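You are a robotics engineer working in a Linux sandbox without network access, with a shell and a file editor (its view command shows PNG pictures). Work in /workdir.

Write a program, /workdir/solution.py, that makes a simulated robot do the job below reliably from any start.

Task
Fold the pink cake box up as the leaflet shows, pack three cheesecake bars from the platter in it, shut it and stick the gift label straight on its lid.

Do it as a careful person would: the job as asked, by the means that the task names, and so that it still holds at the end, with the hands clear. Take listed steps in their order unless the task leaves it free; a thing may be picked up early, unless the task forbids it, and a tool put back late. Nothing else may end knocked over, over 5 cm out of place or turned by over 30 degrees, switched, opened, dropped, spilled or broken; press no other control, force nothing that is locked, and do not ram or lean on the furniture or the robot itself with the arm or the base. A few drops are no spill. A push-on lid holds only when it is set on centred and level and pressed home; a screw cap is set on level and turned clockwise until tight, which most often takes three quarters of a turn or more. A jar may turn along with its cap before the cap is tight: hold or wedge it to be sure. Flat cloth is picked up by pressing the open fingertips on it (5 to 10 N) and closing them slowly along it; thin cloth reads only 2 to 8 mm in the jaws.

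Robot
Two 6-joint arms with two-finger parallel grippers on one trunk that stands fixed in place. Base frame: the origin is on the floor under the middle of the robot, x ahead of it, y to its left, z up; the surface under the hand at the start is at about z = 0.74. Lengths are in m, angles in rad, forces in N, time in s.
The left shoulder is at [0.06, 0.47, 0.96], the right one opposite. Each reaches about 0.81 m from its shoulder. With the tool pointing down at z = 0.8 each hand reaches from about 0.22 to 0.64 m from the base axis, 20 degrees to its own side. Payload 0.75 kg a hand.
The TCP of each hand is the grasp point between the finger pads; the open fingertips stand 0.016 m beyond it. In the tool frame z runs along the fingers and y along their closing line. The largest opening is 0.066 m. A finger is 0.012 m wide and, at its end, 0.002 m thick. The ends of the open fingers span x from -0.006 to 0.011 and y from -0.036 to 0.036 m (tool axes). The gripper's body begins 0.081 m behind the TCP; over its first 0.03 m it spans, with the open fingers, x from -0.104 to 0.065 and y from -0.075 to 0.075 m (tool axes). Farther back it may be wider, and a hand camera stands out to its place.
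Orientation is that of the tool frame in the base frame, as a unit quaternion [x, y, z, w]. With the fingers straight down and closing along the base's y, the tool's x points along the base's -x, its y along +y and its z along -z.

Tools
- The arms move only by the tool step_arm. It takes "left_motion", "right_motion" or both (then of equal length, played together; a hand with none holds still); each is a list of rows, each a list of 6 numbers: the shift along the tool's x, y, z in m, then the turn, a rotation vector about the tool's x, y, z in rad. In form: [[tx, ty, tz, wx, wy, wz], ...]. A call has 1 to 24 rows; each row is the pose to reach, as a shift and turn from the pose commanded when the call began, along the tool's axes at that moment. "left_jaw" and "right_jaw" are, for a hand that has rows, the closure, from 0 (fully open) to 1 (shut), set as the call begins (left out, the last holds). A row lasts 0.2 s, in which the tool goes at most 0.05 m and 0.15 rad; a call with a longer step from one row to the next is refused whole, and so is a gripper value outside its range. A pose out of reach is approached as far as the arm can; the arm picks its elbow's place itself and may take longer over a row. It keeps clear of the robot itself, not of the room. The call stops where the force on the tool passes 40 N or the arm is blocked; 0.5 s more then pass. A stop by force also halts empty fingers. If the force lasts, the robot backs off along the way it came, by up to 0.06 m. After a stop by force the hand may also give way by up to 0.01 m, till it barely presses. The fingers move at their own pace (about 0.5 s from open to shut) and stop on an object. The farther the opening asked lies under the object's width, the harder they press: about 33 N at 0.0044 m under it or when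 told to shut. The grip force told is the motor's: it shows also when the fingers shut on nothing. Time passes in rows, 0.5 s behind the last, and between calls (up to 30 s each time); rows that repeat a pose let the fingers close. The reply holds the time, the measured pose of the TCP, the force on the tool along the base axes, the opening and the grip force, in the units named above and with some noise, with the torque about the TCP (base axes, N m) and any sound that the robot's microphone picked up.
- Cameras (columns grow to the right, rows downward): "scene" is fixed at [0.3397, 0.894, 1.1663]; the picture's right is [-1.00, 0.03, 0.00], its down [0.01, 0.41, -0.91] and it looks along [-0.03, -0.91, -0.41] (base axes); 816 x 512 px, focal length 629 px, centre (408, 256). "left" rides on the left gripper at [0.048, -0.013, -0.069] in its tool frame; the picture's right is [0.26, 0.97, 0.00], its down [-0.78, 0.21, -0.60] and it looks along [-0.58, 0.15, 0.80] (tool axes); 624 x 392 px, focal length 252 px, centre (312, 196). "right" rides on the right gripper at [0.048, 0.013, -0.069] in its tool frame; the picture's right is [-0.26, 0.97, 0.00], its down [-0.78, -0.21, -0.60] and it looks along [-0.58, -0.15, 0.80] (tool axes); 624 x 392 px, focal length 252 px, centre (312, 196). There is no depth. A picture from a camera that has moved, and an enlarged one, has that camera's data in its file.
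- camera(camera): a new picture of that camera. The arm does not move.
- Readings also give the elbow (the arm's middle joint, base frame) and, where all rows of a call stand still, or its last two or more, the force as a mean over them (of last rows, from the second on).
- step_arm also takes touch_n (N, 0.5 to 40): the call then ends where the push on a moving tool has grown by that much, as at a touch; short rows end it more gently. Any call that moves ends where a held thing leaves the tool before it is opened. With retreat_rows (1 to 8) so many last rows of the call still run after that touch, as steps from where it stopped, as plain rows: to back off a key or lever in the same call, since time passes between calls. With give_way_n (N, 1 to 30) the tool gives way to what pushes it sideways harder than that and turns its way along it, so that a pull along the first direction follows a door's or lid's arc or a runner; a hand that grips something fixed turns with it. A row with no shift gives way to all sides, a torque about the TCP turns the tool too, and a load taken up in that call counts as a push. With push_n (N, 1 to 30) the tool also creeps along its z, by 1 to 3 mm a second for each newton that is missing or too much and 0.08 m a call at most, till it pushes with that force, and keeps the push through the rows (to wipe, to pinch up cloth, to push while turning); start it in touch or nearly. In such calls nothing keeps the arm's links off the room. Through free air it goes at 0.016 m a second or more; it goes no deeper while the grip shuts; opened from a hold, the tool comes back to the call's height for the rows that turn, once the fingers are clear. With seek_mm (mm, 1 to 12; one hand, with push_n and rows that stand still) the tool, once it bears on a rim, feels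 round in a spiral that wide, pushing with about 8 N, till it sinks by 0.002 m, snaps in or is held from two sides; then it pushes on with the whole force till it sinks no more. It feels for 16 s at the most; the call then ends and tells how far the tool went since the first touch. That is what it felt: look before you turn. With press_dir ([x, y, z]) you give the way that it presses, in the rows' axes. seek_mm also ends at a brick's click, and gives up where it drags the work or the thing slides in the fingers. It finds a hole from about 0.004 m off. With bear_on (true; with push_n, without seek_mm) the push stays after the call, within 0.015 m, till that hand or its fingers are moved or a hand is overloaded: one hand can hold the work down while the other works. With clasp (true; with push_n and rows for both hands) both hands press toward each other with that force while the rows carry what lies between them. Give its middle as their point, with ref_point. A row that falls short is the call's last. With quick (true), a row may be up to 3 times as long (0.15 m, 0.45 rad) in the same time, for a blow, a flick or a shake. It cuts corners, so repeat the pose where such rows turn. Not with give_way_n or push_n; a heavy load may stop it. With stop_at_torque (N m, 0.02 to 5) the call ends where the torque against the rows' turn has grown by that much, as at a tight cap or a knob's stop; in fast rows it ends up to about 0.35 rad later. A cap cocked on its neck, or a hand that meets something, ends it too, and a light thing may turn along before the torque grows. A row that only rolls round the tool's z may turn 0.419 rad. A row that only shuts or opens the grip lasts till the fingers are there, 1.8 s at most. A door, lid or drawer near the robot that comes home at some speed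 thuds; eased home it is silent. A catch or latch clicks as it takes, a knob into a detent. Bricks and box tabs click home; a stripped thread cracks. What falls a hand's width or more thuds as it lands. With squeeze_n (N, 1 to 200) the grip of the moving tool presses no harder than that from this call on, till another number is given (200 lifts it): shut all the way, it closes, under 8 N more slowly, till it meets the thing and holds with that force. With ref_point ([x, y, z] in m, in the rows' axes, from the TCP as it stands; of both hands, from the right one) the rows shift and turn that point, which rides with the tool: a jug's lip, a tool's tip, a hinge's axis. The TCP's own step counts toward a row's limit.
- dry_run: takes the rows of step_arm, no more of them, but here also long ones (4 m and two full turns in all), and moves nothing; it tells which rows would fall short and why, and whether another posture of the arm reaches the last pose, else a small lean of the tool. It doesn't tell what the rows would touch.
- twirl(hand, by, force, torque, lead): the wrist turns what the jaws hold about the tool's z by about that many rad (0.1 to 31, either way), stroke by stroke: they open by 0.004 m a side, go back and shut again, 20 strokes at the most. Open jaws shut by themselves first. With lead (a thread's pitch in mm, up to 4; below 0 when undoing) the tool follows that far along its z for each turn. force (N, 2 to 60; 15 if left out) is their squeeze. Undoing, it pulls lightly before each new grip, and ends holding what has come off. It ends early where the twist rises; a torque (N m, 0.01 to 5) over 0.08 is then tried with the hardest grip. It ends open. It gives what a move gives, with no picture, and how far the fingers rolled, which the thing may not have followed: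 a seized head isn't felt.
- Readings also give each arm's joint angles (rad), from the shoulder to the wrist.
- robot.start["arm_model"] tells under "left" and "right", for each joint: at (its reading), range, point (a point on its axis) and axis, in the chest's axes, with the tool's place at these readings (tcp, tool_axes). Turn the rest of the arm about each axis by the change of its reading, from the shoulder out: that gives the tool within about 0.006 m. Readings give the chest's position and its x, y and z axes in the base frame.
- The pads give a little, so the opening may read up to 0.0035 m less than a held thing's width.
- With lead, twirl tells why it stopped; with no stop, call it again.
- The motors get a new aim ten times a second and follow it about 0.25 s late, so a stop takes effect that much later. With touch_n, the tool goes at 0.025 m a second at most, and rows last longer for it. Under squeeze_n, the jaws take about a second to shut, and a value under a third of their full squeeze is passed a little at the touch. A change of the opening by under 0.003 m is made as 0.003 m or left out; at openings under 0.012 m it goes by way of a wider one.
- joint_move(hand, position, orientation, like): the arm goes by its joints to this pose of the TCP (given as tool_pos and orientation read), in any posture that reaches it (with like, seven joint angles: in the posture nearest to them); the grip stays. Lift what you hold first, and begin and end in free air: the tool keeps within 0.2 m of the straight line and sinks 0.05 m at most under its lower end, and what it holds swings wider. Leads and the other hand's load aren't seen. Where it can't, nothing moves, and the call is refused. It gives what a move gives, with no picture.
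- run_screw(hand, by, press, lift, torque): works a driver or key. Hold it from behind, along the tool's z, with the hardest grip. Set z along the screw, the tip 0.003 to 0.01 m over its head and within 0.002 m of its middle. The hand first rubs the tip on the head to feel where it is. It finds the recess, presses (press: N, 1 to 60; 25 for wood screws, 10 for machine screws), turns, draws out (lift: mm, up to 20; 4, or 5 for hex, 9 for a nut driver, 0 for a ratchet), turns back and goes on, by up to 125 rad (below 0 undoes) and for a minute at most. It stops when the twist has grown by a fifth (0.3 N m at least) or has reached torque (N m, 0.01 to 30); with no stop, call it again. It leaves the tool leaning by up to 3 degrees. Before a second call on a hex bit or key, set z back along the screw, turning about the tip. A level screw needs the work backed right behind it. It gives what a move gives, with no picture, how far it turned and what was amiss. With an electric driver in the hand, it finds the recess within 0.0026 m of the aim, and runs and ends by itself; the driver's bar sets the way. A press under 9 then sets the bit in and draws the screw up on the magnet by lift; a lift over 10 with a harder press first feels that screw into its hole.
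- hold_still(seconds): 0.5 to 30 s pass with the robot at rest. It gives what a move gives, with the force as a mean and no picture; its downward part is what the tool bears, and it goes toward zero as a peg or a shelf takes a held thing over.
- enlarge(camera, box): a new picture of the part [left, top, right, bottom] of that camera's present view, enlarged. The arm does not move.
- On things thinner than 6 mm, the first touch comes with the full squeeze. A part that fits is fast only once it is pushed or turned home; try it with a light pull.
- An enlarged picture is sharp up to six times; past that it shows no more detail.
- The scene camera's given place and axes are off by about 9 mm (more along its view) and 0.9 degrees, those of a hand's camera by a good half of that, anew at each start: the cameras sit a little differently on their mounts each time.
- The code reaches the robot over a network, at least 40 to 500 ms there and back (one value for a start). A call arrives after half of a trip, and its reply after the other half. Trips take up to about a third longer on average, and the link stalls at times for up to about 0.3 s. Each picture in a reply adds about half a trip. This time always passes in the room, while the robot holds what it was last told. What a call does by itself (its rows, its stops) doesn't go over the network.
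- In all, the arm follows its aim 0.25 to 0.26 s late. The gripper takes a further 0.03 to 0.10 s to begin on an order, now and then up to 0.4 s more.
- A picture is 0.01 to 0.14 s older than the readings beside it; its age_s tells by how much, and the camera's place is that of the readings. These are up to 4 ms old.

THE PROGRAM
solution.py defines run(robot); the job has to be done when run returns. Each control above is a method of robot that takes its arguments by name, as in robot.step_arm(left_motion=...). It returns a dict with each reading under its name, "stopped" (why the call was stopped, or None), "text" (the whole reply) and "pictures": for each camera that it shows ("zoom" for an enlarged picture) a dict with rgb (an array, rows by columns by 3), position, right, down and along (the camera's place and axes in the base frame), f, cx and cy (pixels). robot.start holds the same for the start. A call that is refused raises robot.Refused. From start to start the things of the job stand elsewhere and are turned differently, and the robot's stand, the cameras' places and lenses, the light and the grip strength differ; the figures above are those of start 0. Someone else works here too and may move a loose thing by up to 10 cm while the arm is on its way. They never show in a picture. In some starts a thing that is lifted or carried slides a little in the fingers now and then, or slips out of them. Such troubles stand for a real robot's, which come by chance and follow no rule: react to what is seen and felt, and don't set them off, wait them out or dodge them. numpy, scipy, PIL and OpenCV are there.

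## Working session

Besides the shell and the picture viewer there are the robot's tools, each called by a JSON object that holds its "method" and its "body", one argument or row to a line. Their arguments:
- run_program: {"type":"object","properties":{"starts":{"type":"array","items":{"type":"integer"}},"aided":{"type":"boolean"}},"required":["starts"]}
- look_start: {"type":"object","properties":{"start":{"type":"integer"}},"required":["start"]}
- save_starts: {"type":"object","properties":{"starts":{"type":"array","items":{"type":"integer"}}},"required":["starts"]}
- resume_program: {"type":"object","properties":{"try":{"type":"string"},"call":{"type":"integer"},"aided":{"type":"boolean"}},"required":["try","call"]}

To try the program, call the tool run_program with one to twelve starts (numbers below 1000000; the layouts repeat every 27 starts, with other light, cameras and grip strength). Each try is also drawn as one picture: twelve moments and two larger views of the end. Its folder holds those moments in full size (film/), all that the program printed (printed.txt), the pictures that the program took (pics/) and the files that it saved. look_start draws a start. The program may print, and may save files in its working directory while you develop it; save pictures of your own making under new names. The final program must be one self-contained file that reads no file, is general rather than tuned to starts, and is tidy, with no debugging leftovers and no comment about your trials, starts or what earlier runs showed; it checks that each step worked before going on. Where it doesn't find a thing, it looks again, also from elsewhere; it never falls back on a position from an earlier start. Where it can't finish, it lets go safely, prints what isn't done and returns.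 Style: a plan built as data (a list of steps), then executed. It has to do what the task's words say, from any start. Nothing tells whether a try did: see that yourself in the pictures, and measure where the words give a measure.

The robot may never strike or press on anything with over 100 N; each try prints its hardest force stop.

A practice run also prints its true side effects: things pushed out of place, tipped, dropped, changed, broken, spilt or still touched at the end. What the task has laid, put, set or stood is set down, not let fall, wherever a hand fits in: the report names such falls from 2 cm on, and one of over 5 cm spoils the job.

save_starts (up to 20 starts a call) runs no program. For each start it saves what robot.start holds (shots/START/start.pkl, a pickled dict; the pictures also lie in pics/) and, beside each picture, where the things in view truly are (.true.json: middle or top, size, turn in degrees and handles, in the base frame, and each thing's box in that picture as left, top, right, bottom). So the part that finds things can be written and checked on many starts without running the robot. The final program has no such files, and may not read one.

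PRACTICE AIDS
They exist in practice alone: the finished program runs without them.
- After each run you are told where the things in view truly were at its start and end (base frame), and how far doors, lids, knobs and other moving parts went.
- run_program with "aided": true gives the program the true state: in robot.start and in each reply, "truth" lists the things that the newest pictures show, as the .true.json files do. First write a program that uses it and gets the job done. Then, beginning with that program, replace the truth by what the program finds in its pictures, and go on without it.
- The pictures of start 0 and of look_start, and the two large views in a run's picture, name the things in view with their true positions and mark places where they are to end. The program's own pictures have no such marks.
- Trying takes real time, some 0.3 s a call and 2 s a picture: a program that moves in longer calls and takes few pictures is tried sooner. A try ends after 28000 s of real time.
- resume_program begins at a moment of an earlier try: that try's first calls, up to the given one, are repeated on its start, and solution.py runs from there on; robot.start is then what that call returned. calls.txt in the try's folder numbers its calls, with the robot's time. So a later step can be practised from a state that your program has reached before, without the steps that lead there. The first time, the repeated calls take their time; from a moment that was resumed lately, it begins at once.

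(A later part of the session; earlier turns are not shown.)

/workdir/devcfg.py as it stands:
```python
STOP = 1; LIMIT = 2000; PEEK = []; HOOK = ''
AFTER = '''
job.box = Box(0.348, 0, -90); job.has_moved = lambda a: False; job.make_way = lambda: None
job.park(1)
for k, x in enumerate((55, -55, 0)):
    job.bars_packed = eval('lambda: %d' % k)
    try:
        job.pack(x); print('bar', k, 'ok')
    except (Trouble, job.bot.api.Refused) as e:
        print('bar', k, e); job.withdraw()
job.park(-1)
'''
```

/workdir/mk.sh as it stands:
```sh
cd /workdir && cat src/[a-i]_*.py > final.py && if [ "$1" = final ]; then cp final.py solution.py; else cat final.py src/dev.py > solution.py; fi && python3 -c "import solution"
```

{"method": "run_program", "body": {
  "starts": [217,239,6,8,14,2,26],
  "aided": true
}}

```text
start 217: the program ran to its end; ended at 219 s after 123 calls; force stops 0; side effects: none; picture: runs/106_start217/film.png
truly, at the start (base frame, m): pink cake box middle [0.31, 0.004, 0.741], turned -55.0 degrees; cheesecake bar middle [0.54, 0.376, 0.758], turned 85.0 degrees; pink cake box inside top [0.314, 0.006, 0.743], turned -55.0 degrees; cheesecake bar middle [0.462, 0.379, 0.758], turned 89.0 degrees; cheesecake bar middle [0.618, 0.372, 0.758], turned 90.0 degrees; gift label middle [0.458, -0.262, 0.815], turned -83.0 degrees; pink cake box left lid wing middle [0.394, 0.19, 0.741], turned to 0.0 degrees (shut 90.0, open 0.0); pink cake box right outer wall middle [0.381, -0.099, 0.741], turned to -0.0 degrees (shut 90.0, open 0.0); pink cake box left back ear middle [0.316, 0.148, 0.741], turned to 0.0 degrees (shut 90.0, open 0.0); pink cake box right wall top middle [0.401, -0.128, 0.741], turned to 0.0 degrees (shut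 90.0, open 0.0); pink cake box right back ear middle [0.447, -0.042, 0.741], turned to 0.0 degrees (shut 90.0, open 0.0); pink cake box right front ear middle [0.304, -0.14, 0.741], turned to -0.0 degrees (shut 90.0, open 0.0); pink cake box back wall middle [0.383, 0.054, 0.741], turned to -0.0 degrees (shut 90.0, open 0.0); pink cake box front wall middle [0.238, -0.046, 0.741], turned to 0.0 degrees (shut 90.0, open 0.0); pink cake box right inner wall middle [0.42, -0.156, 0.741], turned to 0.0 degrees (shut 90.0, open 0.0); platter middle [0.54, 0.376, 0.743], turned 87.0 degrees
truly, at the end (base frame, m): pink cake box middle [0.31, 0.004, 0.741], turned -55.0 degrees; cheesecake bar middle [0.347, -0.051, 0.755], turned 1.0 degrees; pink cake box inside top [0.314, 0.006, 0.743], turned -55.0 degrees; cheesecake bar middle [0.344, 0.062, 0.755], turned 0.0 degrees; cheesecake bar middle [0.344, 0.01, 0.755], turned -179.0 degrees; gift label middle [0.458, -0.262, 0.815], turned -83.0 degrees; pink cake box right front ear middle [0.304, -0.14, 0.741], turned to 0.0 degrees (shut 90.0, open 0.0); pink cake box left back ear middle [0.316, 0.148, 0.742], turned to 0.0 degrees (shut 90.0, open 0.0); pink cake box left inner wall middle [0.2, 0.164, 0.742], turned to -0.0 degrees (shut 90.0, open 0.0); pink cake box left lid wing middle [0.394, 0.19, 0.741], turned to 0.0 degrees (shut 90.0, open 0.0); pink cake box left wall top middle [0.219, 0.136, 0.742], turned to -0.0 degrees (shut 90.0, open 0.0); pink cake box left outer wall middle [0.239, 0.107, 0.741], turned to 0.0 degrees (shut 90.0, open 0.0); pink cake box right inner wall middle [0.42, -0.156, 0.742], turned to -0.0 degrees (shut 90.0, open 0.0); pink cake box right wall top middle [0.401, -0.128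, 0.742], turned to -0.0 degrees (shut 90.0, open 0.0); label feeder middle [0.496, -0.257, 0.777], turned -83.0 degrees; pink cake box right outer wall middle [0.381, -0.099, 0.741], turned to 0.0 degrees (shut 90.0, open 0.0)
truly, parts that move: pink cake box left lid wing turns from 90 (shut) to 0 (open) degrees: 0 at the start, 0 to 0 on the way, 0 at the end; pink cake box right outer wall turns from 90 (shut) to 0 (open) degrees: -0 at the start, -0 to -0 on the way, 0 at the end; pink cake box left back ear turns from 90 (shut) to 0 (open) degrees: 0 at the start, 0 to 0 on the way, 0 at the end; pink cake box right wall top turns from 90 (shut) to 0 (open) degrees: 0 at the start, 0 to 0 on the way, -0 at the end; pink cake box right back ear turns from 90 (shut) to 0 (open) degrees: 0 at the start, 0 to 0 on the way, 0 at the end; pink cake box right front ear turns from 90 (shut) to 0 (open) degrees: -0 at the start, -0 to -0 on the way, 0 at the end; pink cake box back wall turns from 90 (shut) to 0 (open) degrees: -0 at the start, -0 to -0 on the way, 0 at the end; pink cake box front wall turns from 90 (shut) to 0 (open) degrees: 0 at the start, 0 to 0 on the way, 0 at the end
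bar 0 ok
bar 1 ok
bar 2 ok
END step 1 t=219 real 268 |  | 0.310 0.004 -55 tilt 0

start 239: the program ran to its end; ended at 187 s after 116 calls; force stops 0; side effects: none; picture: runs/106_start239/film.png
truly, at the start (base frame, m): pink cake box middle [0.335, -0.078, 0.741], turned -91.0 degrees; cheesecake bar middle [0.305, 0.433, 0.758], turned -174.0 degrees; pink cake box inside top [0.339, -0.078, 0.743], turned -91.0 degrees; cheesecake bar middle [0.314, 0.278, 0.758], turned -175.0 degrees; cheesecake bar middle [0.31, 0.356, 0.758], turned -179.0 degrees; gift label middle [0.533, -0.32, 0.815], turned -78.0 degrees; pink cake box back wall middle [0.423, -0.079, 0.741], turned to -0.0 degrees (shut 90.0, open 0.0); pink cake box front wall middle [0.247, -0.076, 0.741], turned to 0.0 degrees (shut 90.0, open 0.0); pink cake box right outer wall middle [0.333, -0.203, 0.741], turned to -0.0 degrees (shut 90.0, open 0.0); pink cake box left outer wall middle [0.337, 0.047, 0.741], turned to -0.0 degrees (shut 90.0, open 0.0); pink cake box right back ear middle [0.42, -0.194, 0.741], turned to 0.0 degrees (shut 90.0, open 0.0); pink cake box left back ear middle [0.424, 0.036, 0.741], turned to 0.0 degrees (shut 90.0, open 0.0); pink cake box left inner wall middle [0.338, 0.116, 0.741], turned to 0.0 degrees (shut 90.0, open 0.0); pink cake box right front ear middle [0.247, -0.191, 0.741], turned to -0.0 degrees (shut 90.0, open 0.0); pink cake box left front ear middle [0.25, 0.039, 0.741], turned to -0.0 degrees (shut 90.0, open 0.0); pink cake box right wall top middle [0.332, -0.238, 0.741], turned to 0.0 degrees (shut 90.0, open 0.0)
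truly, at the end (base frame, m): pink cake box middle [0.335, -0.078, 0.741], turned -91.0 degrees; cheesecake bar middle [0.363, -0.058, 0.755], turned 179.0 degrees; pink cake box inside top [0.339, -0.078, 0.743], turned -91.0 degrees; cheesecake bar middle [0.354, 0.055, 0.755], turned -1.0 degrees; cheesecake bar middle [0.358, 0.001, 0.755], turned 0.0 degrees; gift label middle [0.533, -0.32, 0.815], turned -78.0 degrees; pink cake box right inner wall middle [0.332, -0.272, 0.741], turned to -0.0 degrees (shut 90.0, open 0.0); pink cake box right wall top middle [0.332, -0.238, 0.741], turned to -0.0 degrees (shut 90.0, open 0.0); pink cake box right outer wall middle [0.333, -0.203, 0.741], turned to 0.0 degrees (shut 90.0, open 0.0); pink cake box right front ear middle [0.247, -0.191, 0.742], turned to -0.0 degrees (shut 90.0, open 0.0); platter middle [0.31, 0.355, 0.743], turned -177.0 degrees; pink cake box right back ear middle [0.42, -0.194, 0.741], turned to 0.0 degrees (shut 90.0, open 0.0); pink cake box left inner wall middle [0.338, 0.116, 0.741], turned to 0.0 degrees (shut 90.0, open 0.0); pink cake box left wall top middle [0.338, 0.082, 0.741], turned to 0.0 degrees (shut 90.0, open 0.0); pink cake box front wall middle [0.247, -0.076, 0.741], turned to 0.0 degrees (shut 90.0, open 0.0); pink cake box left outer wall middle [0.337, 0.047, 0.741], turned to -0.0 degrees (shut 90.0, open 0.0)
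truly, parts that move: pink cake box back wall turns from 90 (shut) to 0 (open) degrees: -0 at the start, -0 to -0 on the way, 0 at the end; pink cake box front wall turns from 90 (shut) to 0 (open) degrees: 0 at the start, 0 to 0 on the way, 0 at the end; pink cake box right outer wall turns from 90 (shut) to 0 (open) degrees: -0 at the start, -0 to -0 on the way, 0 at the end; pink cake box left outer wall turns from 90 (shut) to 0 (open) degrees: -0 at the start, -0 to -0 on the way, -0 at the end; pink cake box right back ear turns from 90 (shut) to 0 (open) degrees: 0 at the start, 0 to 0 on the way, 0 at the end; pink cake box left back ear turns from 90 (shut) to 0 (open) degrees: 0 at the start, 0 to 0 on the way, 0 at the end; pink cake box left inner wall turns from 90 (shut) to 0 (open) degrees: 0 at the start, 0 to 0 on the way, 0 at the end; pink cake box right front ear turns from 90 (shut) to 0 (open) degrees: -0 at the start, -0 to -0 on the way, -0 at the end
bar 0 ok
bar 1 ok
bar 2 ok
END step 1 t=187 real 227 |  | 0.335 -0.078 -91 tilt 0

start 6: the program ran to its end; ended at 221 s after 129 calls; force stops 0; side effects: none; picture: runs/106_start6/film.png
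truly, at the start (base frame, m): pink cake box middle [0.353, 0.017, 0.741], turned -44.0 degrees; cheesecake bar middle [0.64, 0.398, 0.758], turned -65.0 degrees; pink cake box inside top [0.356, 0.02, 0.743], turned -44.0 degrees; cheesecake bar middle [0.568, 0.367, 0.758], turned -69.0 degrees; cheesecake bar middle [0.496, 0.337, 0.758], turned -64.0 degrees; gift label middle [0.418, -0.374, 0.815], turned -85.0 degrees; pink cake box left lid wing middle [0.399, 0.215, 0.741], turned to 0.0 degrees (shut 90.0, open 0.0); pink cake box front wall middle [0.292, -0.046, 0.741], turned to 0.0 degrees (shut 90.0, open 0.0); pink cake box left back ear middle [0.331, 0.159, 0.741], turned to 0.0 degrees (shut 90.0, open 0.0); pink cake box left front ear middle [0.21, 0.034, 0.741], turned to -0.0 degrees (shut 90.0, open 0.0); pink cake box right front ear middle [0.376, -0.126, 0.741], turned to -0.0 degrees (shut 90.0, open 0.0); pink cake box left outer wall middle [0.263, 0.104, 0.741], turned to -0.0 degrees (shut 90.0, open 0.0); pink cake box lid middle [0.474, 0.142, 0.741], turned to -0.0 degrees (shut 90.0, open 0.0); pink cake box right outer wall middle [0.443, -0.07, 0.741], turned to -0.0 degrees (shut 90.0, open 0.0); pink cake box left wall top middle [0.238, 0.128, 0.741], turned to 0.0 degrees (shut 90.0, open 0.0); pink cake box left inner wall middle [0.214, 0.152, 0.741], turned to 0.0 degrees (shut 90.0, open 0.0)
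truly, at the end (base frame, m): pink cake box middle [0.353, 0.017, 0.741], turned -44.0 degrees; cheesecake bar middle [0.346, -0.056, 0.755], turned -180.0 degrees; pink cake box inside top [0.356, 0.02, 0.743], turned -44.0 degrees; cheesecake bar middle [0.347, 0.055, 0.755], turned 0.0 degrees; cheesecake bar middle [0.348, 0.001, 0.755], turned 1.0 degrees; gift label middle [0.418, -0.374, 0.815], turned -85.0 degrees; pink cake box left back ear middle [0.331, 0.159, 0.742], turned to 0.0 degrees (shut 90.0, open 0.0); pink cake box left lid wing middle [0.399, 0.215, 0.741], turned to 0.0 degrees (shut 90.0, open 0.0); pink cake box left inner wall middle [0.214, 0.152, 0.742], turned to -0.0 degrees (shut 90.0, open 0.0); pink cake box left wall top middle [0.238, 0.128, 0.742], turned to -0.0 degrees (shut 90.0, open 0.0); pink cake box right front ear middle [0.376, -0.126, 0.742], turned to 0.0 degrees (shut 90.0, open 0.0); label feeder middle [0.456, -0.371, 0.777], turned -85.0 degrees; pink cake box left outer wall middle [0.263, 0.104, 0.742], turned to 0.0 degrees (shut 90.0, open 0.0); pink cake box front wall middle [0.292, -0.046, 0.742], turned to 0.0 degrees (shut 90.0, open 0.0); pink cake box back wall middle [0.414, 0.08, 0.741], turned to 0.0 degrees (shut 90.0, open 0.0); pink cake box lid middle [0.474, 0.142, 0.741], turned to -0.0 degrees (shut 90.0, open 0.0)
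truly, parts that move: pink cake box left lid wing turns from 90 (shut) to 0 (open) degrees: 0 at the start, 0 to 0 on the way, 0 at the end; pink cake box front wall turns from 90 (shut) to 0 (open) degrees: 0 at the start, 0 to 0 on the way, 0 at the end; pink cake box left back ear turns from 90 (shut) to 0 (open) degrees: 0 at the start, 0 to 0 on the way, 0 at the end; pink cake box left front ear turns from 90 (shut) to 0 (open) degrees: -0 at the start, -0 to -0 on the way, 0 at the end; pink cake box right front ear turns from 90 (shut) to 0 (open) degrees: -0 at the start, -0 to -0 on the way, 0 at the end; pink cake box left outer wall turns from 90 (shut) to 0 (open) degrees: -0 at the start, -0 to -0 on the way, 0 at the end; pink cake box lid turns from 90 (shut) to 0 (open) degrees: -0 at the start, -0 to -0 on the way, -0 at the end; pink cake box right outer wall turns from 90 (shut) to 0 (open) degrees: -0 at the start, -0 to -0 on the way, 0 at the end
bar 0 ok
bar 1 ok
bar 2 ok
END step 1 t=221 real 269 |  | 0.353 0.017 -44 tilt 0

start 8: the program ran to its end; ended at 238 s after 122 calls; force stops 0; side effects: none; picture: runs/106_start8/film.png
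truly, at the start (base frame, m): pink cake box middle [0.379, -0.01, 0.741], turned -59.0 degrees; cheesecake bar middle [0.658, 0.396, 0.758], turned 118.0 degrees; pink cake box inside top [0.382, -0.008, 0.743], turned -59.0 degrees; cheesecake bar middle [0.516, 0.332, 0.758], turned 117.0 degrees; cheesecake bar middle [0.587, 0.364, 0.758], turned 113.0 degrees; gift label middle [0.535, -0.344, 0.815], turned -87.0 degrees; pink cake box front wall middle [0.304, -0.056, 0.741], turned to 0.0 degrees (shut 90.0, open 0.0); pink cake box right front ear middle [0.365, -0.153, 0.741], turned to -0.0 degrees (shut 90.0, open 0.0); pink cake box right outer wall middle [0.444, -0.117, 0.741], turned to -0.0 degrees (shut 90.0, open 0.0); pink cake box right wall top middle [0.462, -0.147, 0.741], turned to 0.0 degrees (shut 90.0, open 0.0); pink cake box left front ear middle [0.245, 0.043, 0.741], turned to -0.0 degrees (shut 90.0, open 0.0); pink cake box right inner wall middle [0.48, -0.176, 0.741], turned to 0.0 degrees (shut 90.0, open 0.0); pink cake box back wall middle [0.454, 0.036, 0.741], turned to -0.0 degrees (shut 90.0, open 0.0); pink cake box right back ear middle [0.513, -0.063, 0.741], turned to 0.0 degrees (shut 90.0, open 0.0); pink cake box left outer wall middle [0.314, 0.097, 0.741], turned to -0.0 degrees (shut 90.0, open 0.0); pink cake box left wall top middle [0.296, 0.127, 0.741], turned to 0.0 degrees (shut 90.0, open 0.0)
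truly, at the end (base frame, m): pink cake box middle [0.379, -0.01, 0.741], turned -59.0 degrees; cheesecake bar middle [0.352, -0.056, 0.755], turned -1.0 degrees; pink cake box inside top [0.382, -0.008, 0.743], turned -59.0 degrees; cheesecake bar middle [0.351, 0.055, 0.755], turned 179.0 degrees; cheesecake bar middle [0.353, 0.001, 0.755], turned 178.0 degrees; gift label middle [0.535, -0.344, 0.815], turned -87.0 degrees; pink cake box left inner wall middle [0.278, 0.156, 0.742], turned to -0.0 degrees (shut 90.0, open 0.0); pink cake box right front ear middle [0.365, -0.153, 0.742], turned to 0.0 degrees (shut 90.0, open 0.0); pink cake box left wall top middle [0.296, 0.127, 0.742], turned to -0.0 degrees (shut 90.0, open 0.0); pink cake box left back ear middle [0.393, 0.133, 0.742], turned to 0.0 degrees (shut 90.0, open 0.0); pink cake box left outer wall middle [0.314, 0.097, 0.741], turned to 0.0 degrees (shut 90.0, open 0.0); pink cake box front wall middle [0.304, -0.056, 0.742], turned to 0.0 degrees (shut 90.0, open 0.0); pink cake box right wall top middle [0.462, -0.147, 0.742], turned to -0.0 degrees (shut 90.0, open 0.0); pink cake box left lid wing middle [0.474, 0.171, 0.741], turned to 0.0 degrees (shut 90.0, open 0.0); pink cake box right inner wall middle [0.48, -0.176, 0.742], turned to -0.0 degrees (shut 90.0, open 0.0); pink cake box right outer wall middle [0.444, -0.117, 0.741], turned to 0.0 degrees (shut 90.0, open 0.0)
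truly, parts that move: pink cake box front wall turns from 90 (shut) to 0 (open) degrees: 0 at the start, 0 to 0 on the way, 0 at the end; pink cake box right front ear turns from 90 (shut) to 0 (open) degrees: -0 at the start, -0 to -0 on the way, 0 at the end; pink cake box right outer wall turns from 90 (shut) to 0 (open) degrees: -0 at the start, -0 to -0 on the way, 0 at the end; pink cake box right wall top turns from 90 (shut) to 0 (open) degrees: 0 at the start, 0 to 0 on the way, -0 at the end; pink cake box left front ear turns from 90 (shut) to 0 (open) degrees: -0 at the start, -0 to -0 on the way, 0 at the end; pink cake box right inner wall turns from 90 (shut) to 0 (open) degrees: 0 at the start, 0 to 0 on the way, -0 at the end; pink cake box back wall turns from 90 (shut) to 0 (open) degrees: -0 at the start, -0 to -0 on the way, 0 at the end; pink cake box right back ear turns from 90 (shut) to 0 (open) degrees: 0 at the start, 0 to 0 on the way, 0 at the end
bar 0 ok
bar 1 ok
bar 2 ok
END step 1 t=238 real 276 |  | 0.379 -0.010 -59 tilt 0

start 14: the program ran to its end; ended at 261 s after 123 calls; force stops 0; side effects: none; picture: runs/106_start14/film.png
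truly, at the start (base frame, m): pink cake box middle [0.345, 0.1, 0.741], turned -68.0 degrees; cheesecake bar middle [0.573, 0.364, 0.758], turned 88.0 degrees; pink cake box inside top [0.349, 0.101, 0.743], turned -68.0 degrees; cheesecake bar middle [0.651, 0.365, 0.758], turned 93.0 degrees; cheesecake bar middle [0.495, 0.364, 0.758], turned 92.0 degrees; gift label middle [0.356, -0.281, 0.815], turned -120.0 degrees; pink cake box right front ear middle [0.309, -0.039, 0.741], turned to -0.0 degrees (shut 90.0, open 0.0); pink cake box front wall middle [0.264, 0.066, 0.741], turned to 0.0 degrees (shut 90.0, open 0.0); pink cake box right outer wall middle [0.393, -0.016, 0.741], turned to -0.0 degrees (shut 90.0, open 0.0); pink cake box right wall top middle [0.406, -0.048, 0.741], turned to 0.0 degrees (shut 90.0, open 0.0); pink cake box right inner wall middle [0.419, -0.08, 0.741], turned to 0.0 degrees (shut 90.0, open 0.0); pink cake box left back ear middle [0.381, 0.239, 0.741], turned to 0.0 degrees (shut 90.0, open 0.0); pink cake box right back ear middle [0.469, 0.027, 0.741], turned to 0.0 degrees (shut 90.0, open 0.0); pink cake box left inner wall middle [0.271, 0.279, 0.741], turned to 0.0 degrees (shut 90.0, open 0.0); pink cake box left lid wing middle [0.466, 0.264, 0.741], turned to 0.0 degrees (shut 90.0, open 0.0); pink cake box left wall top middle [0.284, 0.248, 0.741], turned to 0.0 degrees (shut 90.0, open 0.0)
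truly, at the end (base frame, m): pink cake box middle [0.345, 0.1, 0.741], turned -68.0 degrees; cheesecake bar middle [0.354, -0.054, 0.755], turned 0.0 degrees; pink cake box inside top [0.349, 0.101, 0.743], turned -68.0 degrees; cheesecake bar middle [0.351, 0.059, 0.755], turned -180.0 degrees; cheesecake bar middle [0.354, 0.002, 0.755], turned 180.0 degrees; gift label middle [0.356, -0.281, 0.815], turned -120.0 degrees; label feeder middle [0.389, -0.3, 0.777], turned -120.0 degrees; pink cake box left wall top middle [0.284, 0.248, 0.742], turned to -0.0 degrees (shut 90.0, open 0.0); pink cake box left inner wall middle [0.271, 0.279, 0.742], turned to -0.0 degrees (shut 90.0, open 0.0); pink cake box left outer wall middle [0.297, 0.215, 0.741], turned to 0.0 degrees (shut 90.0, open 0.0); pink cake box left back ear middle [0.381, 0.239, 0.742], turned to -0.0 degrees (shut 90.0, open 0.0); pink cake box left front ear middle [0.221, 0.173, 0.742], turned to -0.0 degrees (shut 90.0, open 0.0); pink cake box left lid wing middle [0.466, 0.264, 0.742], turned to -0.0 degrees (shut 90.0, open 0.0); pink cake box back wall middle [0.427, 0.133, 0.741], turned to -0.0 degrees (shut 90.0, open 0.0); pink cake box front wall middle [0.264, 0.066, 0.742], turned to 0.0 degrees (shut 90.0, open 0.0); pink cake box right front ear middle [0.309, -0.039, 0.742], turned to -0.0 degrees (shut 90.0, open 0.0)
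truly, parts that move: pink cake box right front ear turns from 90 (shut) to 0 (open) degrees: -0 at the start, -0 to -0 on the way, -0 at the end; pink cake box front wall turns from 90 (shut) to 0 (open) degrees: 0 at the start, 0 to 0 on the way, 0 at the end; pink cake box right outer wall turns from 90 (shut) to 0 (open) degrees: -0 at the start, -0 to -0 on the way, -0 at the end; pink cake box right wall top turns from 90 (shut) to 0 (open) degrees: 0 at the start, 0 to 0 on the way, -0 at the end; pink cake box right inner wall turns from 90 (shut) to 0 (open) degrees: 0 at the start, 0 to 0 on the way, 0 at the end; pink cake box left back ear turns from 90 (shut) to 0 (open) degrees: 0 at the start, 0 to 0 on the way, -0 at the end; pink cake box right back ear turns from 90 (shut) to 0 (open) degrees: 0 at the start, 0 to 0 on the way, 0 at the end; pink cake box left inner wall turns from 90 (shut) to 0 (open) degrees: 0 at the start, 0 to 0 on the way, -0 at the end
bar 0 ok
bar 1 ok
bar 2 ok
END step 1 t=261 real 306 |  | 0.345 0.100 -68 tilt 0

start 2: the program ran to its end; ended at 238 s after 131 calls; force stops 0; side effects: none; picture: runs/106_start2/film.png
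truly, at the start (base frame, m): pink cake box middle [0.498, 0.003, 0.741], turned 109.0 degrees; cheesecake bar middle [0.336, 0.481, 0.758], turned -50.0 degrees; pink cake box inside top [0.494, 0.002, 0.743], turned 109.0 degrees; cheesecake bar middle [0.278, 0.428, 0.758], turned -45.0 degrees; cheesecake bar middle [0.394, 0.533, 0.758], turned -46.0 degrees; gift label middle [0.426, -0.362, 0.815], turned -67.0 degrees; label feeder middle [0.461, -0.347, 0.777], turned -67.0 degrees; platter middle [0.336, 0.481, 0.743], turned -48.0 degrees; pink cake box right inner wall middle [0.434, 0.186, 0.741], turned to 0.0 degrees (shut 90.0, open 0.0); lid middle [0.729, -0.445, 0.866], turned -20.0 degrees; pink cake box right wall top middle [0.445, 0.154, 0.741], turned to 0.0 degrees (shut 90.0, open 0.0); pink cake box right outer wall middle [0.457, 0.121, 0.741], turned to -0.0 degrees (shut 90.0, open 0.0); stoneware jar middle [0.729, -0.445, 0.801], turned -20.0 degrees; pink cake box right back ear middle [0.378, 0.083, 0.741], turned to 0.0 degrees (shut 90.0, open 0.0); pink cake box right front ear middle [0.542, 0.14, 0.741], turned to -0.0 degrees (shut 90.0, open 0.0); pink cake box right lid wing middle [0.298, 0.044, 0.741], turned to 0.0 degrees (shut 90.0, open 0.0)
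truly, at the end (base frame, m): pink cake box middle [0.498, 0.003, 0.742], turned 109.0 degrees; cheesecake bar middle [0.344, -0.053, 0.755], turned 180.0 degrees; pink cake box inside top [0.494, 0.002, 0.743], turned 109.0 degrees; cheesecake bar middle [0.349, 0.058, 0.755], turned 180.0 degrees; cheesecake bar middle [0.351, -0.003, 0.755], turned 180.0 degrees; gift label middle [0.426, -0.362, 0.815], turned -67.0 degrees; pink cake box left lid wing middle [0.368, -0.154, 0.741], turned to 0.0 degrees (shut 90.0, open 0.0); label feeder middle [0.461, -0.347, 0.777], turned -67.0 degrees; pink cake box right inner wall middle [0.434, 0.186, 0.741], turned to -0.0 degrees (shut 90.0, open 0.0); pink cake box tuck flap middle [0.256, -0.082, 0.741], turned to 0.0 degrees (shut 90.0, open 0.0); pink cake box right wall top middle [0.445, 0.154, 0.741], turned to -0.0 degrees (shut 90.0, open 0.0); pink cake box right back ear middle [0.378, 0.083, 0.741], turned to 0.0 degrees (shut 90.0, open 0.0); pink cake box lid middle [0.334, -0.055, 0.741], turned to 0.0 degrees (shut 90.0, open 0.0); pink cake box left back ear middle [0.455, -0.134, 0.742], turned to 0.0 degrees (shut 90.0, open 0.0); pink cake box right lid wing middle [0.298, 0.044, 0.741], turned to 0.0 degrees (shut 90.0, open 0.0); pink cake box right outer wall middle [0.457, 0.121, 0.741], turned to 0.0 degrees (shut 90.0, open 0.0)
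truly, parts that move: pink cake box right inner wall turns from 90 (shut) to 0 (open) degrees: 0 at the start, 0 to 0 on the way, -0 at the end; pink cake box right wall top turns from 90 (shut) to 0 (open) degrees: 0 at the start, 0 to 0 on the way, -0 at the end; pink cake box right outer wall turns from 90 (shut) to 0 (open) degrees: -0 at the start, -0 to -0 on the way, 0 at the end; pink cake box right back ear turns from 90 (shut) to 0 (open) degrees: 0 at the start, 0 to 0 on the way, 0 at the end; pink cake box right front ear turns from 90 (shut) to 0 (open) degrees: -0 at the start, -0 to -0 on the way, 0 at the end; pink cake box right lid wing turns from 90 (shut) to 0 (open) degrees: 0 at the start, 0 to 0 on the way, 0 at the end; pink cake box left lid wing turns from 90 (shut) to 0 (open) degrees: 0 at the start, 0 to 0 on the way, 0 at the end; pink cake box tuck flap turns from 90 (shut) to 0 (open) degrees: -0 at the start, -0 to -0 on the way, 0 at the end
bar 0 ok
bar 1 ok
bar 2 ok
END step 1 t=238 real 283 |  | 0.498 0.003 109 tilt 0

start 26: the program ran to its end; ended at 218 s after 119 calls; force stops 0; side effects: none; picture: runs/106_start26/film.png
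truly, at the start (base frame, m): pink cake box middle [0.366, 0.031, 0.741], turned -70.0 degrees; cheesecake bar middle [0.602, 0.51, 0.758], turned 158.0 degrees; pink cake box inside top [0.369, 0.032, 0.743], turned -70.0 degrees; cheesecake bar middle [0.535, 0.369, 0.758], turned 157.0 degrees; cheesecake bar middle [0.568, 0.439, 0.758], turned 153.0 degrees; gift label middle [0.444, -0.277, 0.815], turned -123.0 degrees; pink cake box front wall middle [0.283, 0.0, 0.741], turned to 0.0 degrees (shut 90.0, open 0.0); pink cake box left inner wall middle [0.299, 0.213, 0.741], turned to 0.0 degrees (shut 90.0, open 0.0); pink cake box left back ear middle [0.407, 0.168, 0.741], turned to 0.0 degrees (shut 90.0, open 0.0); pink cake box left lid wing middle [0.493, 0.19, 0.741], turned to 0.0 degrees (shut 90.0, open 0.0); pink cake box left front ear middle [0.245, 0.109, 0.741], turned to -0.0 degrees (shut 90.0, open 0.0); pink cake box left wall top middle [0.311, 0.181, 0.741], turned to 0.0 degrees (shut 90.0, open 0.0); pink cake box right front ear middle [0.324, -0.107, 0.741], turned to -0.0 degrees (shut 90.0, open 0.0); platter middle [0.568, 0.439, 0.743], turned 155.0 degrees; pink cake box left outer wall middle [0.323, 0.148, 0.741], turned to -0.0 degrees (shut 90.0, open 0.0); pink cake box right outer wall middle [0.409, -0.087, 0.741], turned to -0.0 degrees (shut 90.0, open 0.0)
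truly, at the end (base frame, m): pink cake box middle [0.366, 0.031, 0.741], turned -70.0 degrees; cheesecake bar middle [0.347, -0.054, 0.755], turned 0.0 degrees; pink cake box inside top [0.369, 0.032, 0.743], turned -70.0 degrees; cheesecake bar middle [0.349, 0.055, 0.755], turned 179.0 degrees; cheesecake bar middle [0.348, 0.001, 0.755], turned 180.0 degrees; gift label middle [0.444, -0.277, 0.815], turned -123.0 degrees; pink cake box left inner wall middle [0.299, 0.213, 0.742], turned to -0.0 degrees (shut 90.0, open 0.0); pink cake box left wall top middle [0.311, 0.181, 0.742], turned to -0.0 degrees (shut 90.0, open 0.0); pink cake box left outer wall middle [0.323, 0.148, 0.741], turned to 0.0 degrees (shut 90.0, open 0.0); pink cake box left back ear middle [0.407, 0.168, 0.741], turned to 0.0 degrees (shut 90.0, open 0.0); label feeder middle [0.476, -0.298, 0.777], turned -123.0 degrees; pink cake box right front ear middle [0.324, -0.107, 0.742], turned to 0.0 degrees (shut 90.0, open 0.0); pink cake box left front ear middle [0.245, 0.109, 0.741], turned to 0.0 degrees (shut 90.0, open 0.0); pink cake box right inner wall middle [0.432, -0.152, 0.742], turned to -0.0 degrees (shut 90.0, open 0.0); pink cake box right wall top middle [0.421, -0.12, 0.742], turned to -0.0 degrees (shut 90.0, open 0.0); pink cake box right outer wall middle [0.409, -0.087, 0.742], turned to 0.0 degrees (shut 90.0, open 0.0)
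truly, parts that move: pink cake box front wall turns from 90 (shut) to 0 (open) degrees: 0 at the start, 0 to 0 on the way, 0 at the end; pink cake box left inner wall turns from 90 (shut) to 0 (open) degrees: 0 at the start, 0 to 0 on the way, -0 at the end; pink cake box left back ear turns from 90 (shut) to 0 (open) degrees: 0 at the start, 0 to 0 on the way, 0 at the end; pink cake box left lid wing turns from 90 (shut) to 0 (open) degrees: 0 at the start, 0 to 0 on the way, -0 at the end; pink cake box left front ear turns from 90 (shut) to 0 (open) degrees: -0 at the start, -0 to -0 on the way, 0 at the end; pink cake box left wall top turns from 90 (shut) to 0 (open) degrees: 0 at the start, 0 to 0 on the way, -0 at the end; pink cake box right front ear turns from 90 (shut) to 0 (open) degrees: -0 at the start, -0 to -0 on the way, 0 at the end; pink cake box left outer wall turns from 90 (shut) to 0 (open) degrees: -0 at the start, -0 to -0 on the way, 0 at the end
bar 0 ok
bar 1 ok
bar 2 ok
END step 1 t=218 real 264 |  | 0.366 0.031 -70 tilt 0
```

```bash
cd /workdir; for f in $(grep -l "peel_label" runs/*/log.txt); do d=$(dirname $f); s=${d##*start}; echo -n "$(basename $d)(L$((s%27))) "; done; echo; for s in 217 8 14; do grep -A4 "take_bar" runs/106_start$s/log.txt | grep -E "AGAIN|w(3|4)[0-9]" | tail -4 | cut -c1-150; done; for s in 239; do grep -E "BARS|AGAIN" runs/106_start$s/log.txt | cut -c1-250; done
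```

```text
084_start10(L10) 084_start11(L11) 084_start4(L4) 084_start5(L5) 084_start6(L6) 084_start7(L7) 084_start8(L8) 087_start10(L10) 087_start11(L11) 087_start4(L4) 087_start6(L6) 087_start7(L7) 088_start10(L10) 088_start11(L11) 088_start2(L2) 088_start4(L4) 088_start6(L6) 088_start7(L7) 089_start29(L2) 089_start33(L6) 089_start36(L9) 089_start37(L10) 089_start38(L11) 089_start39(L12) 089_start40(L13) 091_start31(L4) 091_start59(L5) 091_start60(L6) 091_start62(L8) 091_start63(L9) 091_start64(L10) 091_start65(L11) 094_start27(L0) 094_start30(L3) 094_start61(L7) 094_start64(L10) 094_start87(L6) 094_start89(L8) 094_start90(L9) 094_start94(L13) 100_start111(L3) 100_start113(L5) 100_start114(L6) 100_start116(L8) 100_start117(L9) 100_start118(L10) 100_start121(L13) 100_start56(L2) 100_start93(L12) 102_start14(L14) 102_start15(L15) 102_start16(L16) 102_start17(L17) 102_start19(L19) 102_start20(L20) 102_start21(L21) 102_start22(L22) 102_start24(L24) 
  110 step pack:1461<<module>:7 L[-367.7  289.5   27.5] F[ 0  3 -2] w38.7
  111 step pack:1466<<module>:7 L[-368.4  288.8   50.8] F[ 0  1 -1] w38.7
  112 step pack:1467<<module>:7 L[-345.4   32.4   55.3] F[ 0  2 -2] w38.7
  113 step pack:1467<<module>:7 L[-350.    18.8   56.1] F[ 0  2 -2] w38.7
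  110 step pack:1461<<module>:7 L[-400.9  305.5   27.4] F[ 0  0 -3] w38.9
  111 step pack:1466<<module>:7 L[-401.1  306.9   51.8] F[ 0  0 -2] w38.9
  112 step pack:1467<<module>:7 L[-348.6   38.2   55.4] F[0 0 1] w38.7
  113 step pack:1467<<module>:7 L[-353.9   25.    56.4] F[ 0  1 -3] w38.7
  110 step pack:1461<<module>:7 L[-371.7  301.2   26.6] F[ 0  0 -1] w39.6
  111 step pack:1466<<module>:7 L[-372.3  302.7   53.9] F[ 1  0 -2] w38.4
  112 step pack:1467<<module>:7 L[-347.4   38.2   56.2] F[ 1  3 -2] w38.4
  113 step pack:1467<<module>:7 L[-352.7   26.5   57.6] F[ 1  3 -2] w38.4
BARS [(array([0.297, 0.434]), 7), (array([0.302, 0.358]), 2), (array([0.308, 0.28 ]), 6)] [([0.305, 0.433, 0.758], -174.0), ([0.314, 0.278, 0.758], -175.0), ([0.31, 0.356, 0.758], -179.0)]
BARS [(array([0.298, 0.435]), 7), (array([0.308, 0.28 ]), 6), (array([0.303, 0.358]), 2)] [([0.305, 0.433, 0.758], -174.0), ([0.314, 0.278, 0.758], -175.0), ([0.31, 0.356, 0.758], -179.0)]
AGAIN (array([0.3058, 0.2775, 0.771 ]), 6.0) [0.308  0.2803 0.771 ] 6.0
BARS [(array([0.298, 0.435]), 6), (array([0.303, 0.358]), 2)] [([0.363, -0.058, 0.755], 179.0), ([0.305, 0.433, 0.758], -174.0), ([0.31, 0.356, 0.758], -179.0)]
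AGAIN (array([0.3036, 0.356 , 0.771 ]), 1.5) [0.303  0.3575 0.771 ] 2.0
BARS [(array([0.298, 0.435]), 6)] [([0.363, -0.058, 0.755], 179.0), ([0.354, 0.055, 0.755], -1.0), ([0.305, 0.433, 0.758], -174.0)]
AGAIN (array([0.2988, 0.4347, 0.771 ]), 6.5) [0.2978 0.4346 0.771 ] 6.5
```

```bash
cd /workdir; sh mk.sh final; cp solution.py final_v2.py; awk 'length>130' solution.py; python3 -m pyflakes solution.py 2>/dev/null; grep -nE "open\(|pickle|devcfg|truth" solution.py; diff final_v1.py solution.py | grep -c '^[<>]'
```

```text
51
```

{"method": "run_program", "body": {
  "starts": [244,245,247,249,251,253,255,257,260,262,265,266]
}}

```text
start 244: the program ran to its end; ended at 2046 s after 1250 calls; force stops 0; side effects: none; picture: runs/107_start244/film.png
truly, at the start (base frame, m): pink cake box middle [0.31, 0.004, 0.741], turned -55.0 degrees; cheesecake bar middle [0.54, 0.376, 0.758], turned 85.0 degrees; pink cake box inside top [0.314, 0.006, 0.743], turned -55.0 degrees; cheesecake bar middle [0.462, 0.379, 0.758], turned 89.0 degrees; cheesecake bar middle [0.618, 0.372, 0.758], turned 90.0 degrees; gift label middle [0.458, -0.261, 0.815], turned -83.0 degrees; pink cake box right outer wall middle [0.381, -0.099, 0.741], turned to -0.0 degrees (shut 90.0, open 0.0); pink cake box back wall middle [0.383, 0.054, 0.741], turned to -0.0 degrees (shut 90.0, open 0.0); pink cake box right back ear middle [0.447, -0.041, 0.741], turned to 0.0 degrees (shut 90.0, open 0.0); pink cake box right wall top middle [0.401, -0.128, 0.741], turned to 0.0 degrees (shut 90.0, open 0.0); pink cake box front wall middle [0.238, -0.046, 0.741], turned to 0.0 degrees (shut 90.0, open 0.0); pink cake box right front ear middle [0.304, -0.14, 0.741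], turned to -0.0 degrees (shut 90.0, open 0.0); pink cake box right inner wall middle [0.42, -0.156, 0.741], turned to 0.0 degrees (shut 90.0, open 0.0); pink cake box right lid wing middle [0.514, 0.017, 0.741], turned to 0.0 degrees (shut 90.0, open 0.0); pink cake box lid middle [0.454, 0.103, 0.741], turned to -0.0 degrees (shut 90.0, open 0.0); pink cake box left lid wing middle [0.394, 0.19, 0.741], turned to 0.0 degrees (shut 90.0, open 0.0)
truly, at the end (base frame, m): gift label middle [0.406, 0.004, 0.805], turned -88.0 degrees; pink cake box left wall top middle [0.399, 0.118, 0.805], turned to 86.1 degrees (shut 90.0, open 0.0); pink cake box left outer wall middle [0.399, 0.122, 0.773], turned to 89.6 degrees (shut 90.0, open 0.0); pink cake box left lid wing middle [0.4, 0.11, 0.78], turned to 89.8 degrees (shut 90.0, open 0.0); pink cake box right wall top middle [0.404, -0.062, 0.805], turned to 85.4 degrees (shut 90.0, open 0.0); pink cake box left inner wall middle [0.399, 0.115, 0.774], turned to 93.2 degrees (shut 90.0, open 0.0); label feeder middle [0.495, -0.257, 0.777], turned -83.0 degrees; pink cake box right outer wall middle [0.404, -0.065, 0.773], turned to 89.6 degrees (shut 90.0, open 0.0); pink cake box right lid wing middle [0.405, -0.054, 0.78], turned to 89.1 degrees (shut 90.0, open 0.0); pink cake box right inner wall middle [0.404, -0.058, 0.774], turned to 93.9 degrees (shut 90.0, open 0.0); pink cake box lid middle [0.402, 0.028, 0.803], turned to 90.7 degrees (shut 90.0, open 0.0); pink cake box front wall middle [0.345, 0.027, 0.773], turned to 89.3 degrees (shut 90.0, open 0.0); pink cake box back wall middle [0.458, 0.03, 0.773], turned to 91.1 degrees (shut 90.0, open 0.0); platter middle [0.54, 0.376, 0.743], turned 87.0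 degrees
truly, parts that move: pink cake box right outer wall turns from 90 (shut) to 0 (open) degrees: -0 at the start, -0.1 to 90 on the way, 89.6 at the end; pink cake box back wall turns from 90 (shut) to 0 (open) degrees: -0 at the start, -0.5 to 159.3 on the way, 91.1 at the end; pink cake box right back ear turns from 90 (shut) to 0 (open) degrees: 0 at the start, -68.4 to 139.7 on the way, 89.5 at the end; pink cake box right wall top turns from 90 (shut) to 0 (open) degrees: 0 at the start, -2.8 to 86.8 on the way, 85.4 at the end; pink cake box front wall turns from 90 (shut) to 0 (open) degrees: 0 at the start, 0 to 150.6 on the way, 89.3 at the end; pink cake box right front ear turns from 90 (shut) to 0 (open) degrees: -0 at the start, -36.8 to 141.5 on the way, 89.5 at the end; pink cake box right inner wall turns from 90 (shut) to 0 (open) degrees: 0 at the start, 0 to 110.3 on the way, 93.9 at the end; pink cake box right lid wing turns from 90 (shut) to 0 (open) degrees: 0 at the start, 0 to 164.2 on the way, 89.1 at the end
shut the lid: a move fell short: stopped in row 1 (right hand): the held thing left the tool; the commanded pose is now the measured one
The box is folded, packed, shut and labelled.

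start 245: the program ran to its end; ended at 2003 s after 1272 calls; force stops 0; side effects: none; picture: runs/107_start245/film.png
truly, at the start (base frame, m): pink cake box middle [0.498, 0.003, 0.741], turned 109.0 degrees; cheesecake bar middle [0.336, 0.481, 0.758], turned -50.0 degrees; pink cake box inside top [0.494, 0.002, 0.743], turned 109.0 degrees; cheesecake bar middle [0.278, 0.429, 0.758], turned -45.0 degrees; cheesecake bar middle [0.394, 0.533, 0.758], turned -46.0 degrees; gift label middle [0.426, -0.362, 0.815], turned -67.0 degrees; pink cake box lid middle [0.334, -0.055, 0.741], turned to -0.0 degrees (shut 90.0, open 0.0); pink cake box back wall middle [0.415, -0.026, 0.741], turned to -0.0 degrees (shut 90.0, open 0.0); pink cake box right lid wing middle [0.298, 0.044, 0.741], turned to 0.0 degrees (shut 90.0, open 0.0); pink cake box right back ear middle [0.378, 0.083, 0.741], turned to 0.0 degrees (shut 90.0, open 0.0); pink cake box tuck flap middle [0.256, -0.082, 0.741], turned to -0.0 degrees (shut 90.0, open 0.0); pink cake box left lid wing middle [0.368, -0.154, 0.741], turned to 0.0 degrees (shut 90.0, open 0.0); pink cake box left back ear middle [0.455, -0.134, 0.741], turned to 0.0 degrees (shut 90.0, open 0.0); pink cake box right outer wall middle [0.456, 0.121, 0.741], turned to -0.0 degrees (shut 90.0, open 0.0); pink cake box right inner wall middle [0.433, 0.186, 0.741], turned to 0.0 degrees (shut 90.0, open 0.0); platter middle [0.336, 0.481, 0.743], turned -48.0 degrees
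truly, at the end (base frame, m): gift label middle [0.409, 0.0, 0.804], turned -91.0 degrees; pink cake box left wall top middle [0.408, 0.111, 0.805], turned to 88.1 degrees (shut 90.0, open 0.0); pink cake box right wall top middle [0.403, -0.069, 0.805], turned to 86.1 degrees (shut 90.0, open 0.0); pink cake box left outer wall middle [0.408, 0.115, 0.773], turned to 89.6 degrees (shut 90.0, open 0.0); pink cake box left lid wing middle [0.408, 0.103, 0.779], turned to 89.1 degrees (shut 90.0, open 0.0); pink cake box left inner wall middle [0.408, 0.107, 0.774], turned to 91.2 degrees (shut 90.0, open 0.0); label feeder middle [0.461, -0.347, 0.777], turned -67.0 degrees; pink cake box right outer wall middle [0.403, -0.072, 0.773], turned to 89.6 degrees (shut 90.0, open 0.0); pink cake box right lid wing middle [0.404, -0.061, 0.779], turned to 89.3 degrees (shut 90.0, open 0.0); pink cake box right inner wall middle [0.403, -0.065, 0.774], turned to 93.3 degrees (shut 90.0, open 0.0); pink cake box lid middle [0.405, 0.021, 0.802], turned to 91.0 degrees (shut 90.0, open 0.0); pink cake box front wall middle [0.348, 0.023, 0.773], turned to 89.2 degrees (shut 90.0, open 0.0); platter middle [0.336, 0.481, 0.743], turned -48.0 degrees
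truly, parts that move: pink cake box lid turns from 90 (shut) to 0 (open) degrees: -0 at the start, -16.4 to 91.5 on the way, 91 at the end; pink cake box back wall turns from 90 (shut) to 0 (open) degrees: -0 at the start, -0.4 to 155.4 on the way, 91.2 at the end; pink cake box right lid wing turns from 90 (shut) to 0 (open) degrees: 0 at the start, 0 to 164.3 on the way, 89.3 at the end; pink cake box right back ear turns from 90 (shut) to 0 (open) degrees: 0 at the start, -55.1 to 143.6 on the way, 89.5 at the end; pink cake box tuck flap turns from 90 (shut) to 0 (open) degrees: -0 at the start, -1.8 to 142.8 on the way, 88.6 at the end; pink cake box left lid wing turns from 90 (shut) to 0 (open) degrees: 0 at the start, 0 to 162.9 on the way, 89.1 at the end; pink cake box left back ear turns from 90 (shut) to 0 (open) degrees: 0 at the start, -54.3 to 140.3 on the way, 89.5 at the end; pink cake box right outer wall turns from 90 (shut) to 0 (open) degrees: -0 at the start, -0.2 to 90.4 on the way, 89.6 at the end
The box is folded, packed, shut and labelled.

start 247: the program ran to its end; ended at 2209 s after 1274 calls; force stops 1, the hardest at 43 N; side effects: none; picture: runs/107_start247/film.png
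truly, at the start (base frame, m): pink cake box middle [0.392, 0.091, 0.741], turned 64.0 degrees; cheesecake bar middle [0.376, 0.536, 0.758], turned 158.0 degrees; pink cake box inside top [0.389, 0.092, 0.743], turned 64.0 degrees; cheesecake bar middle [0.343, 0.466, 0.758], turned 153.0 degrees; cheesecake bar middle [0.31, 0.395, 0.758], turned 157.0 degrees; gift label middle [0.481, -0.27, 0.815], turned -87.0 degrees; pink cake box left back ear middle [0.264, 0.025, 0.741], turned to 0.0 degrees (shut 90.0, open 0.0); pink cake box left outer wall middle [0.338, -0.022, 0.741], turned to -0.0 degrees (shut 90.0, open 0.0); pink cake box left wall top middle [0.323, -0.053, 0.741], turned to 0.0 degrees (shut 90.0, open 0.0); pink cake box back wall middle [0.313, 0.129, 0.741], turned to -0.0 degrees (shut 90.0, open 0.0); pink cake box left lid wing middle [0.189, 0.072, 0.741], turned to 0.0 degrees (shut 90.0, open 0.0); pink cake box left inner wall middle [0.308, -0.084, 0.741], turned to 0.0 degrees (shut 90.0, open 0.0); pink cake box lid middle [0.235, 0.166, 0.741], turned to -0.0 degrees (shut 90.0, open 0.0); pink cake box left front ear middle [0.421, -0.051, 0.741], turned to -0.0 degrees (shut 90.0, open 0.0); pink cake box front wall middle [0.471, 0.053, 0.741], turned to 0.0 degrees (shut 90.0, open 0.0); pink cake box tuck flap middle [0.161, 0.202, 0.741], turned to -0.0 degrees (shut 90.0, open 0.0)
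truly, at the end (base frame, m): gift label middle [0.41, 0.006, 0.804], turned -89.0 degrees; pink cake box left wall top middle [0.412, 0.111, 0.805], turned to 87.4 degrees (shut 90.0, open 0.0); pink cake box left outer wall middle [0.413, 0.114, 0.773], turned to 89.6 degrees (shut 90.0, open 0.0); pink cake box right wall top middle [0.409, -0.069, 0.805], turned to 86.4 degrees (shut 90.0, open 0.0); pink cake box left lid wing middle [0.413, 0.103, 0.779], turned to 89.1 degrees (shut 90.0, open 0.0); pink cake box left inner wall middle [0.412, 0.107, 0.774], turned to 92.0 degrees (shut 90.0, open 0.0); pink cake box right outer wall middle [0.409, -0.073, 0.773], turned to 89.6 degrees (shut 90.0, open 0.0); pink cake box right lid wing middle [0.41, -0.061, 0.779], turned to 89.1 degrees (shut 90.0, open 0.0); pink cake box right inner wall middle [0.409, -0.065, 0.774], turned to 92.9 degrees (shut 90.0, open 0.0); label feeder middle [0.519, -0.268, 0.777], turned -87.0 degrees; pink cake box lid middle [0.411, 0.021, 0.802], turned to 91.1 degrees (shut 90.0, open 0.0); pink cake box front wall middle [0.354, 0.022, 0.773], turned to 89.2 degrees (shut 90.0, open 0.0); platter middle [0.343, 0.466, 0.743], turned 155.0 degrees
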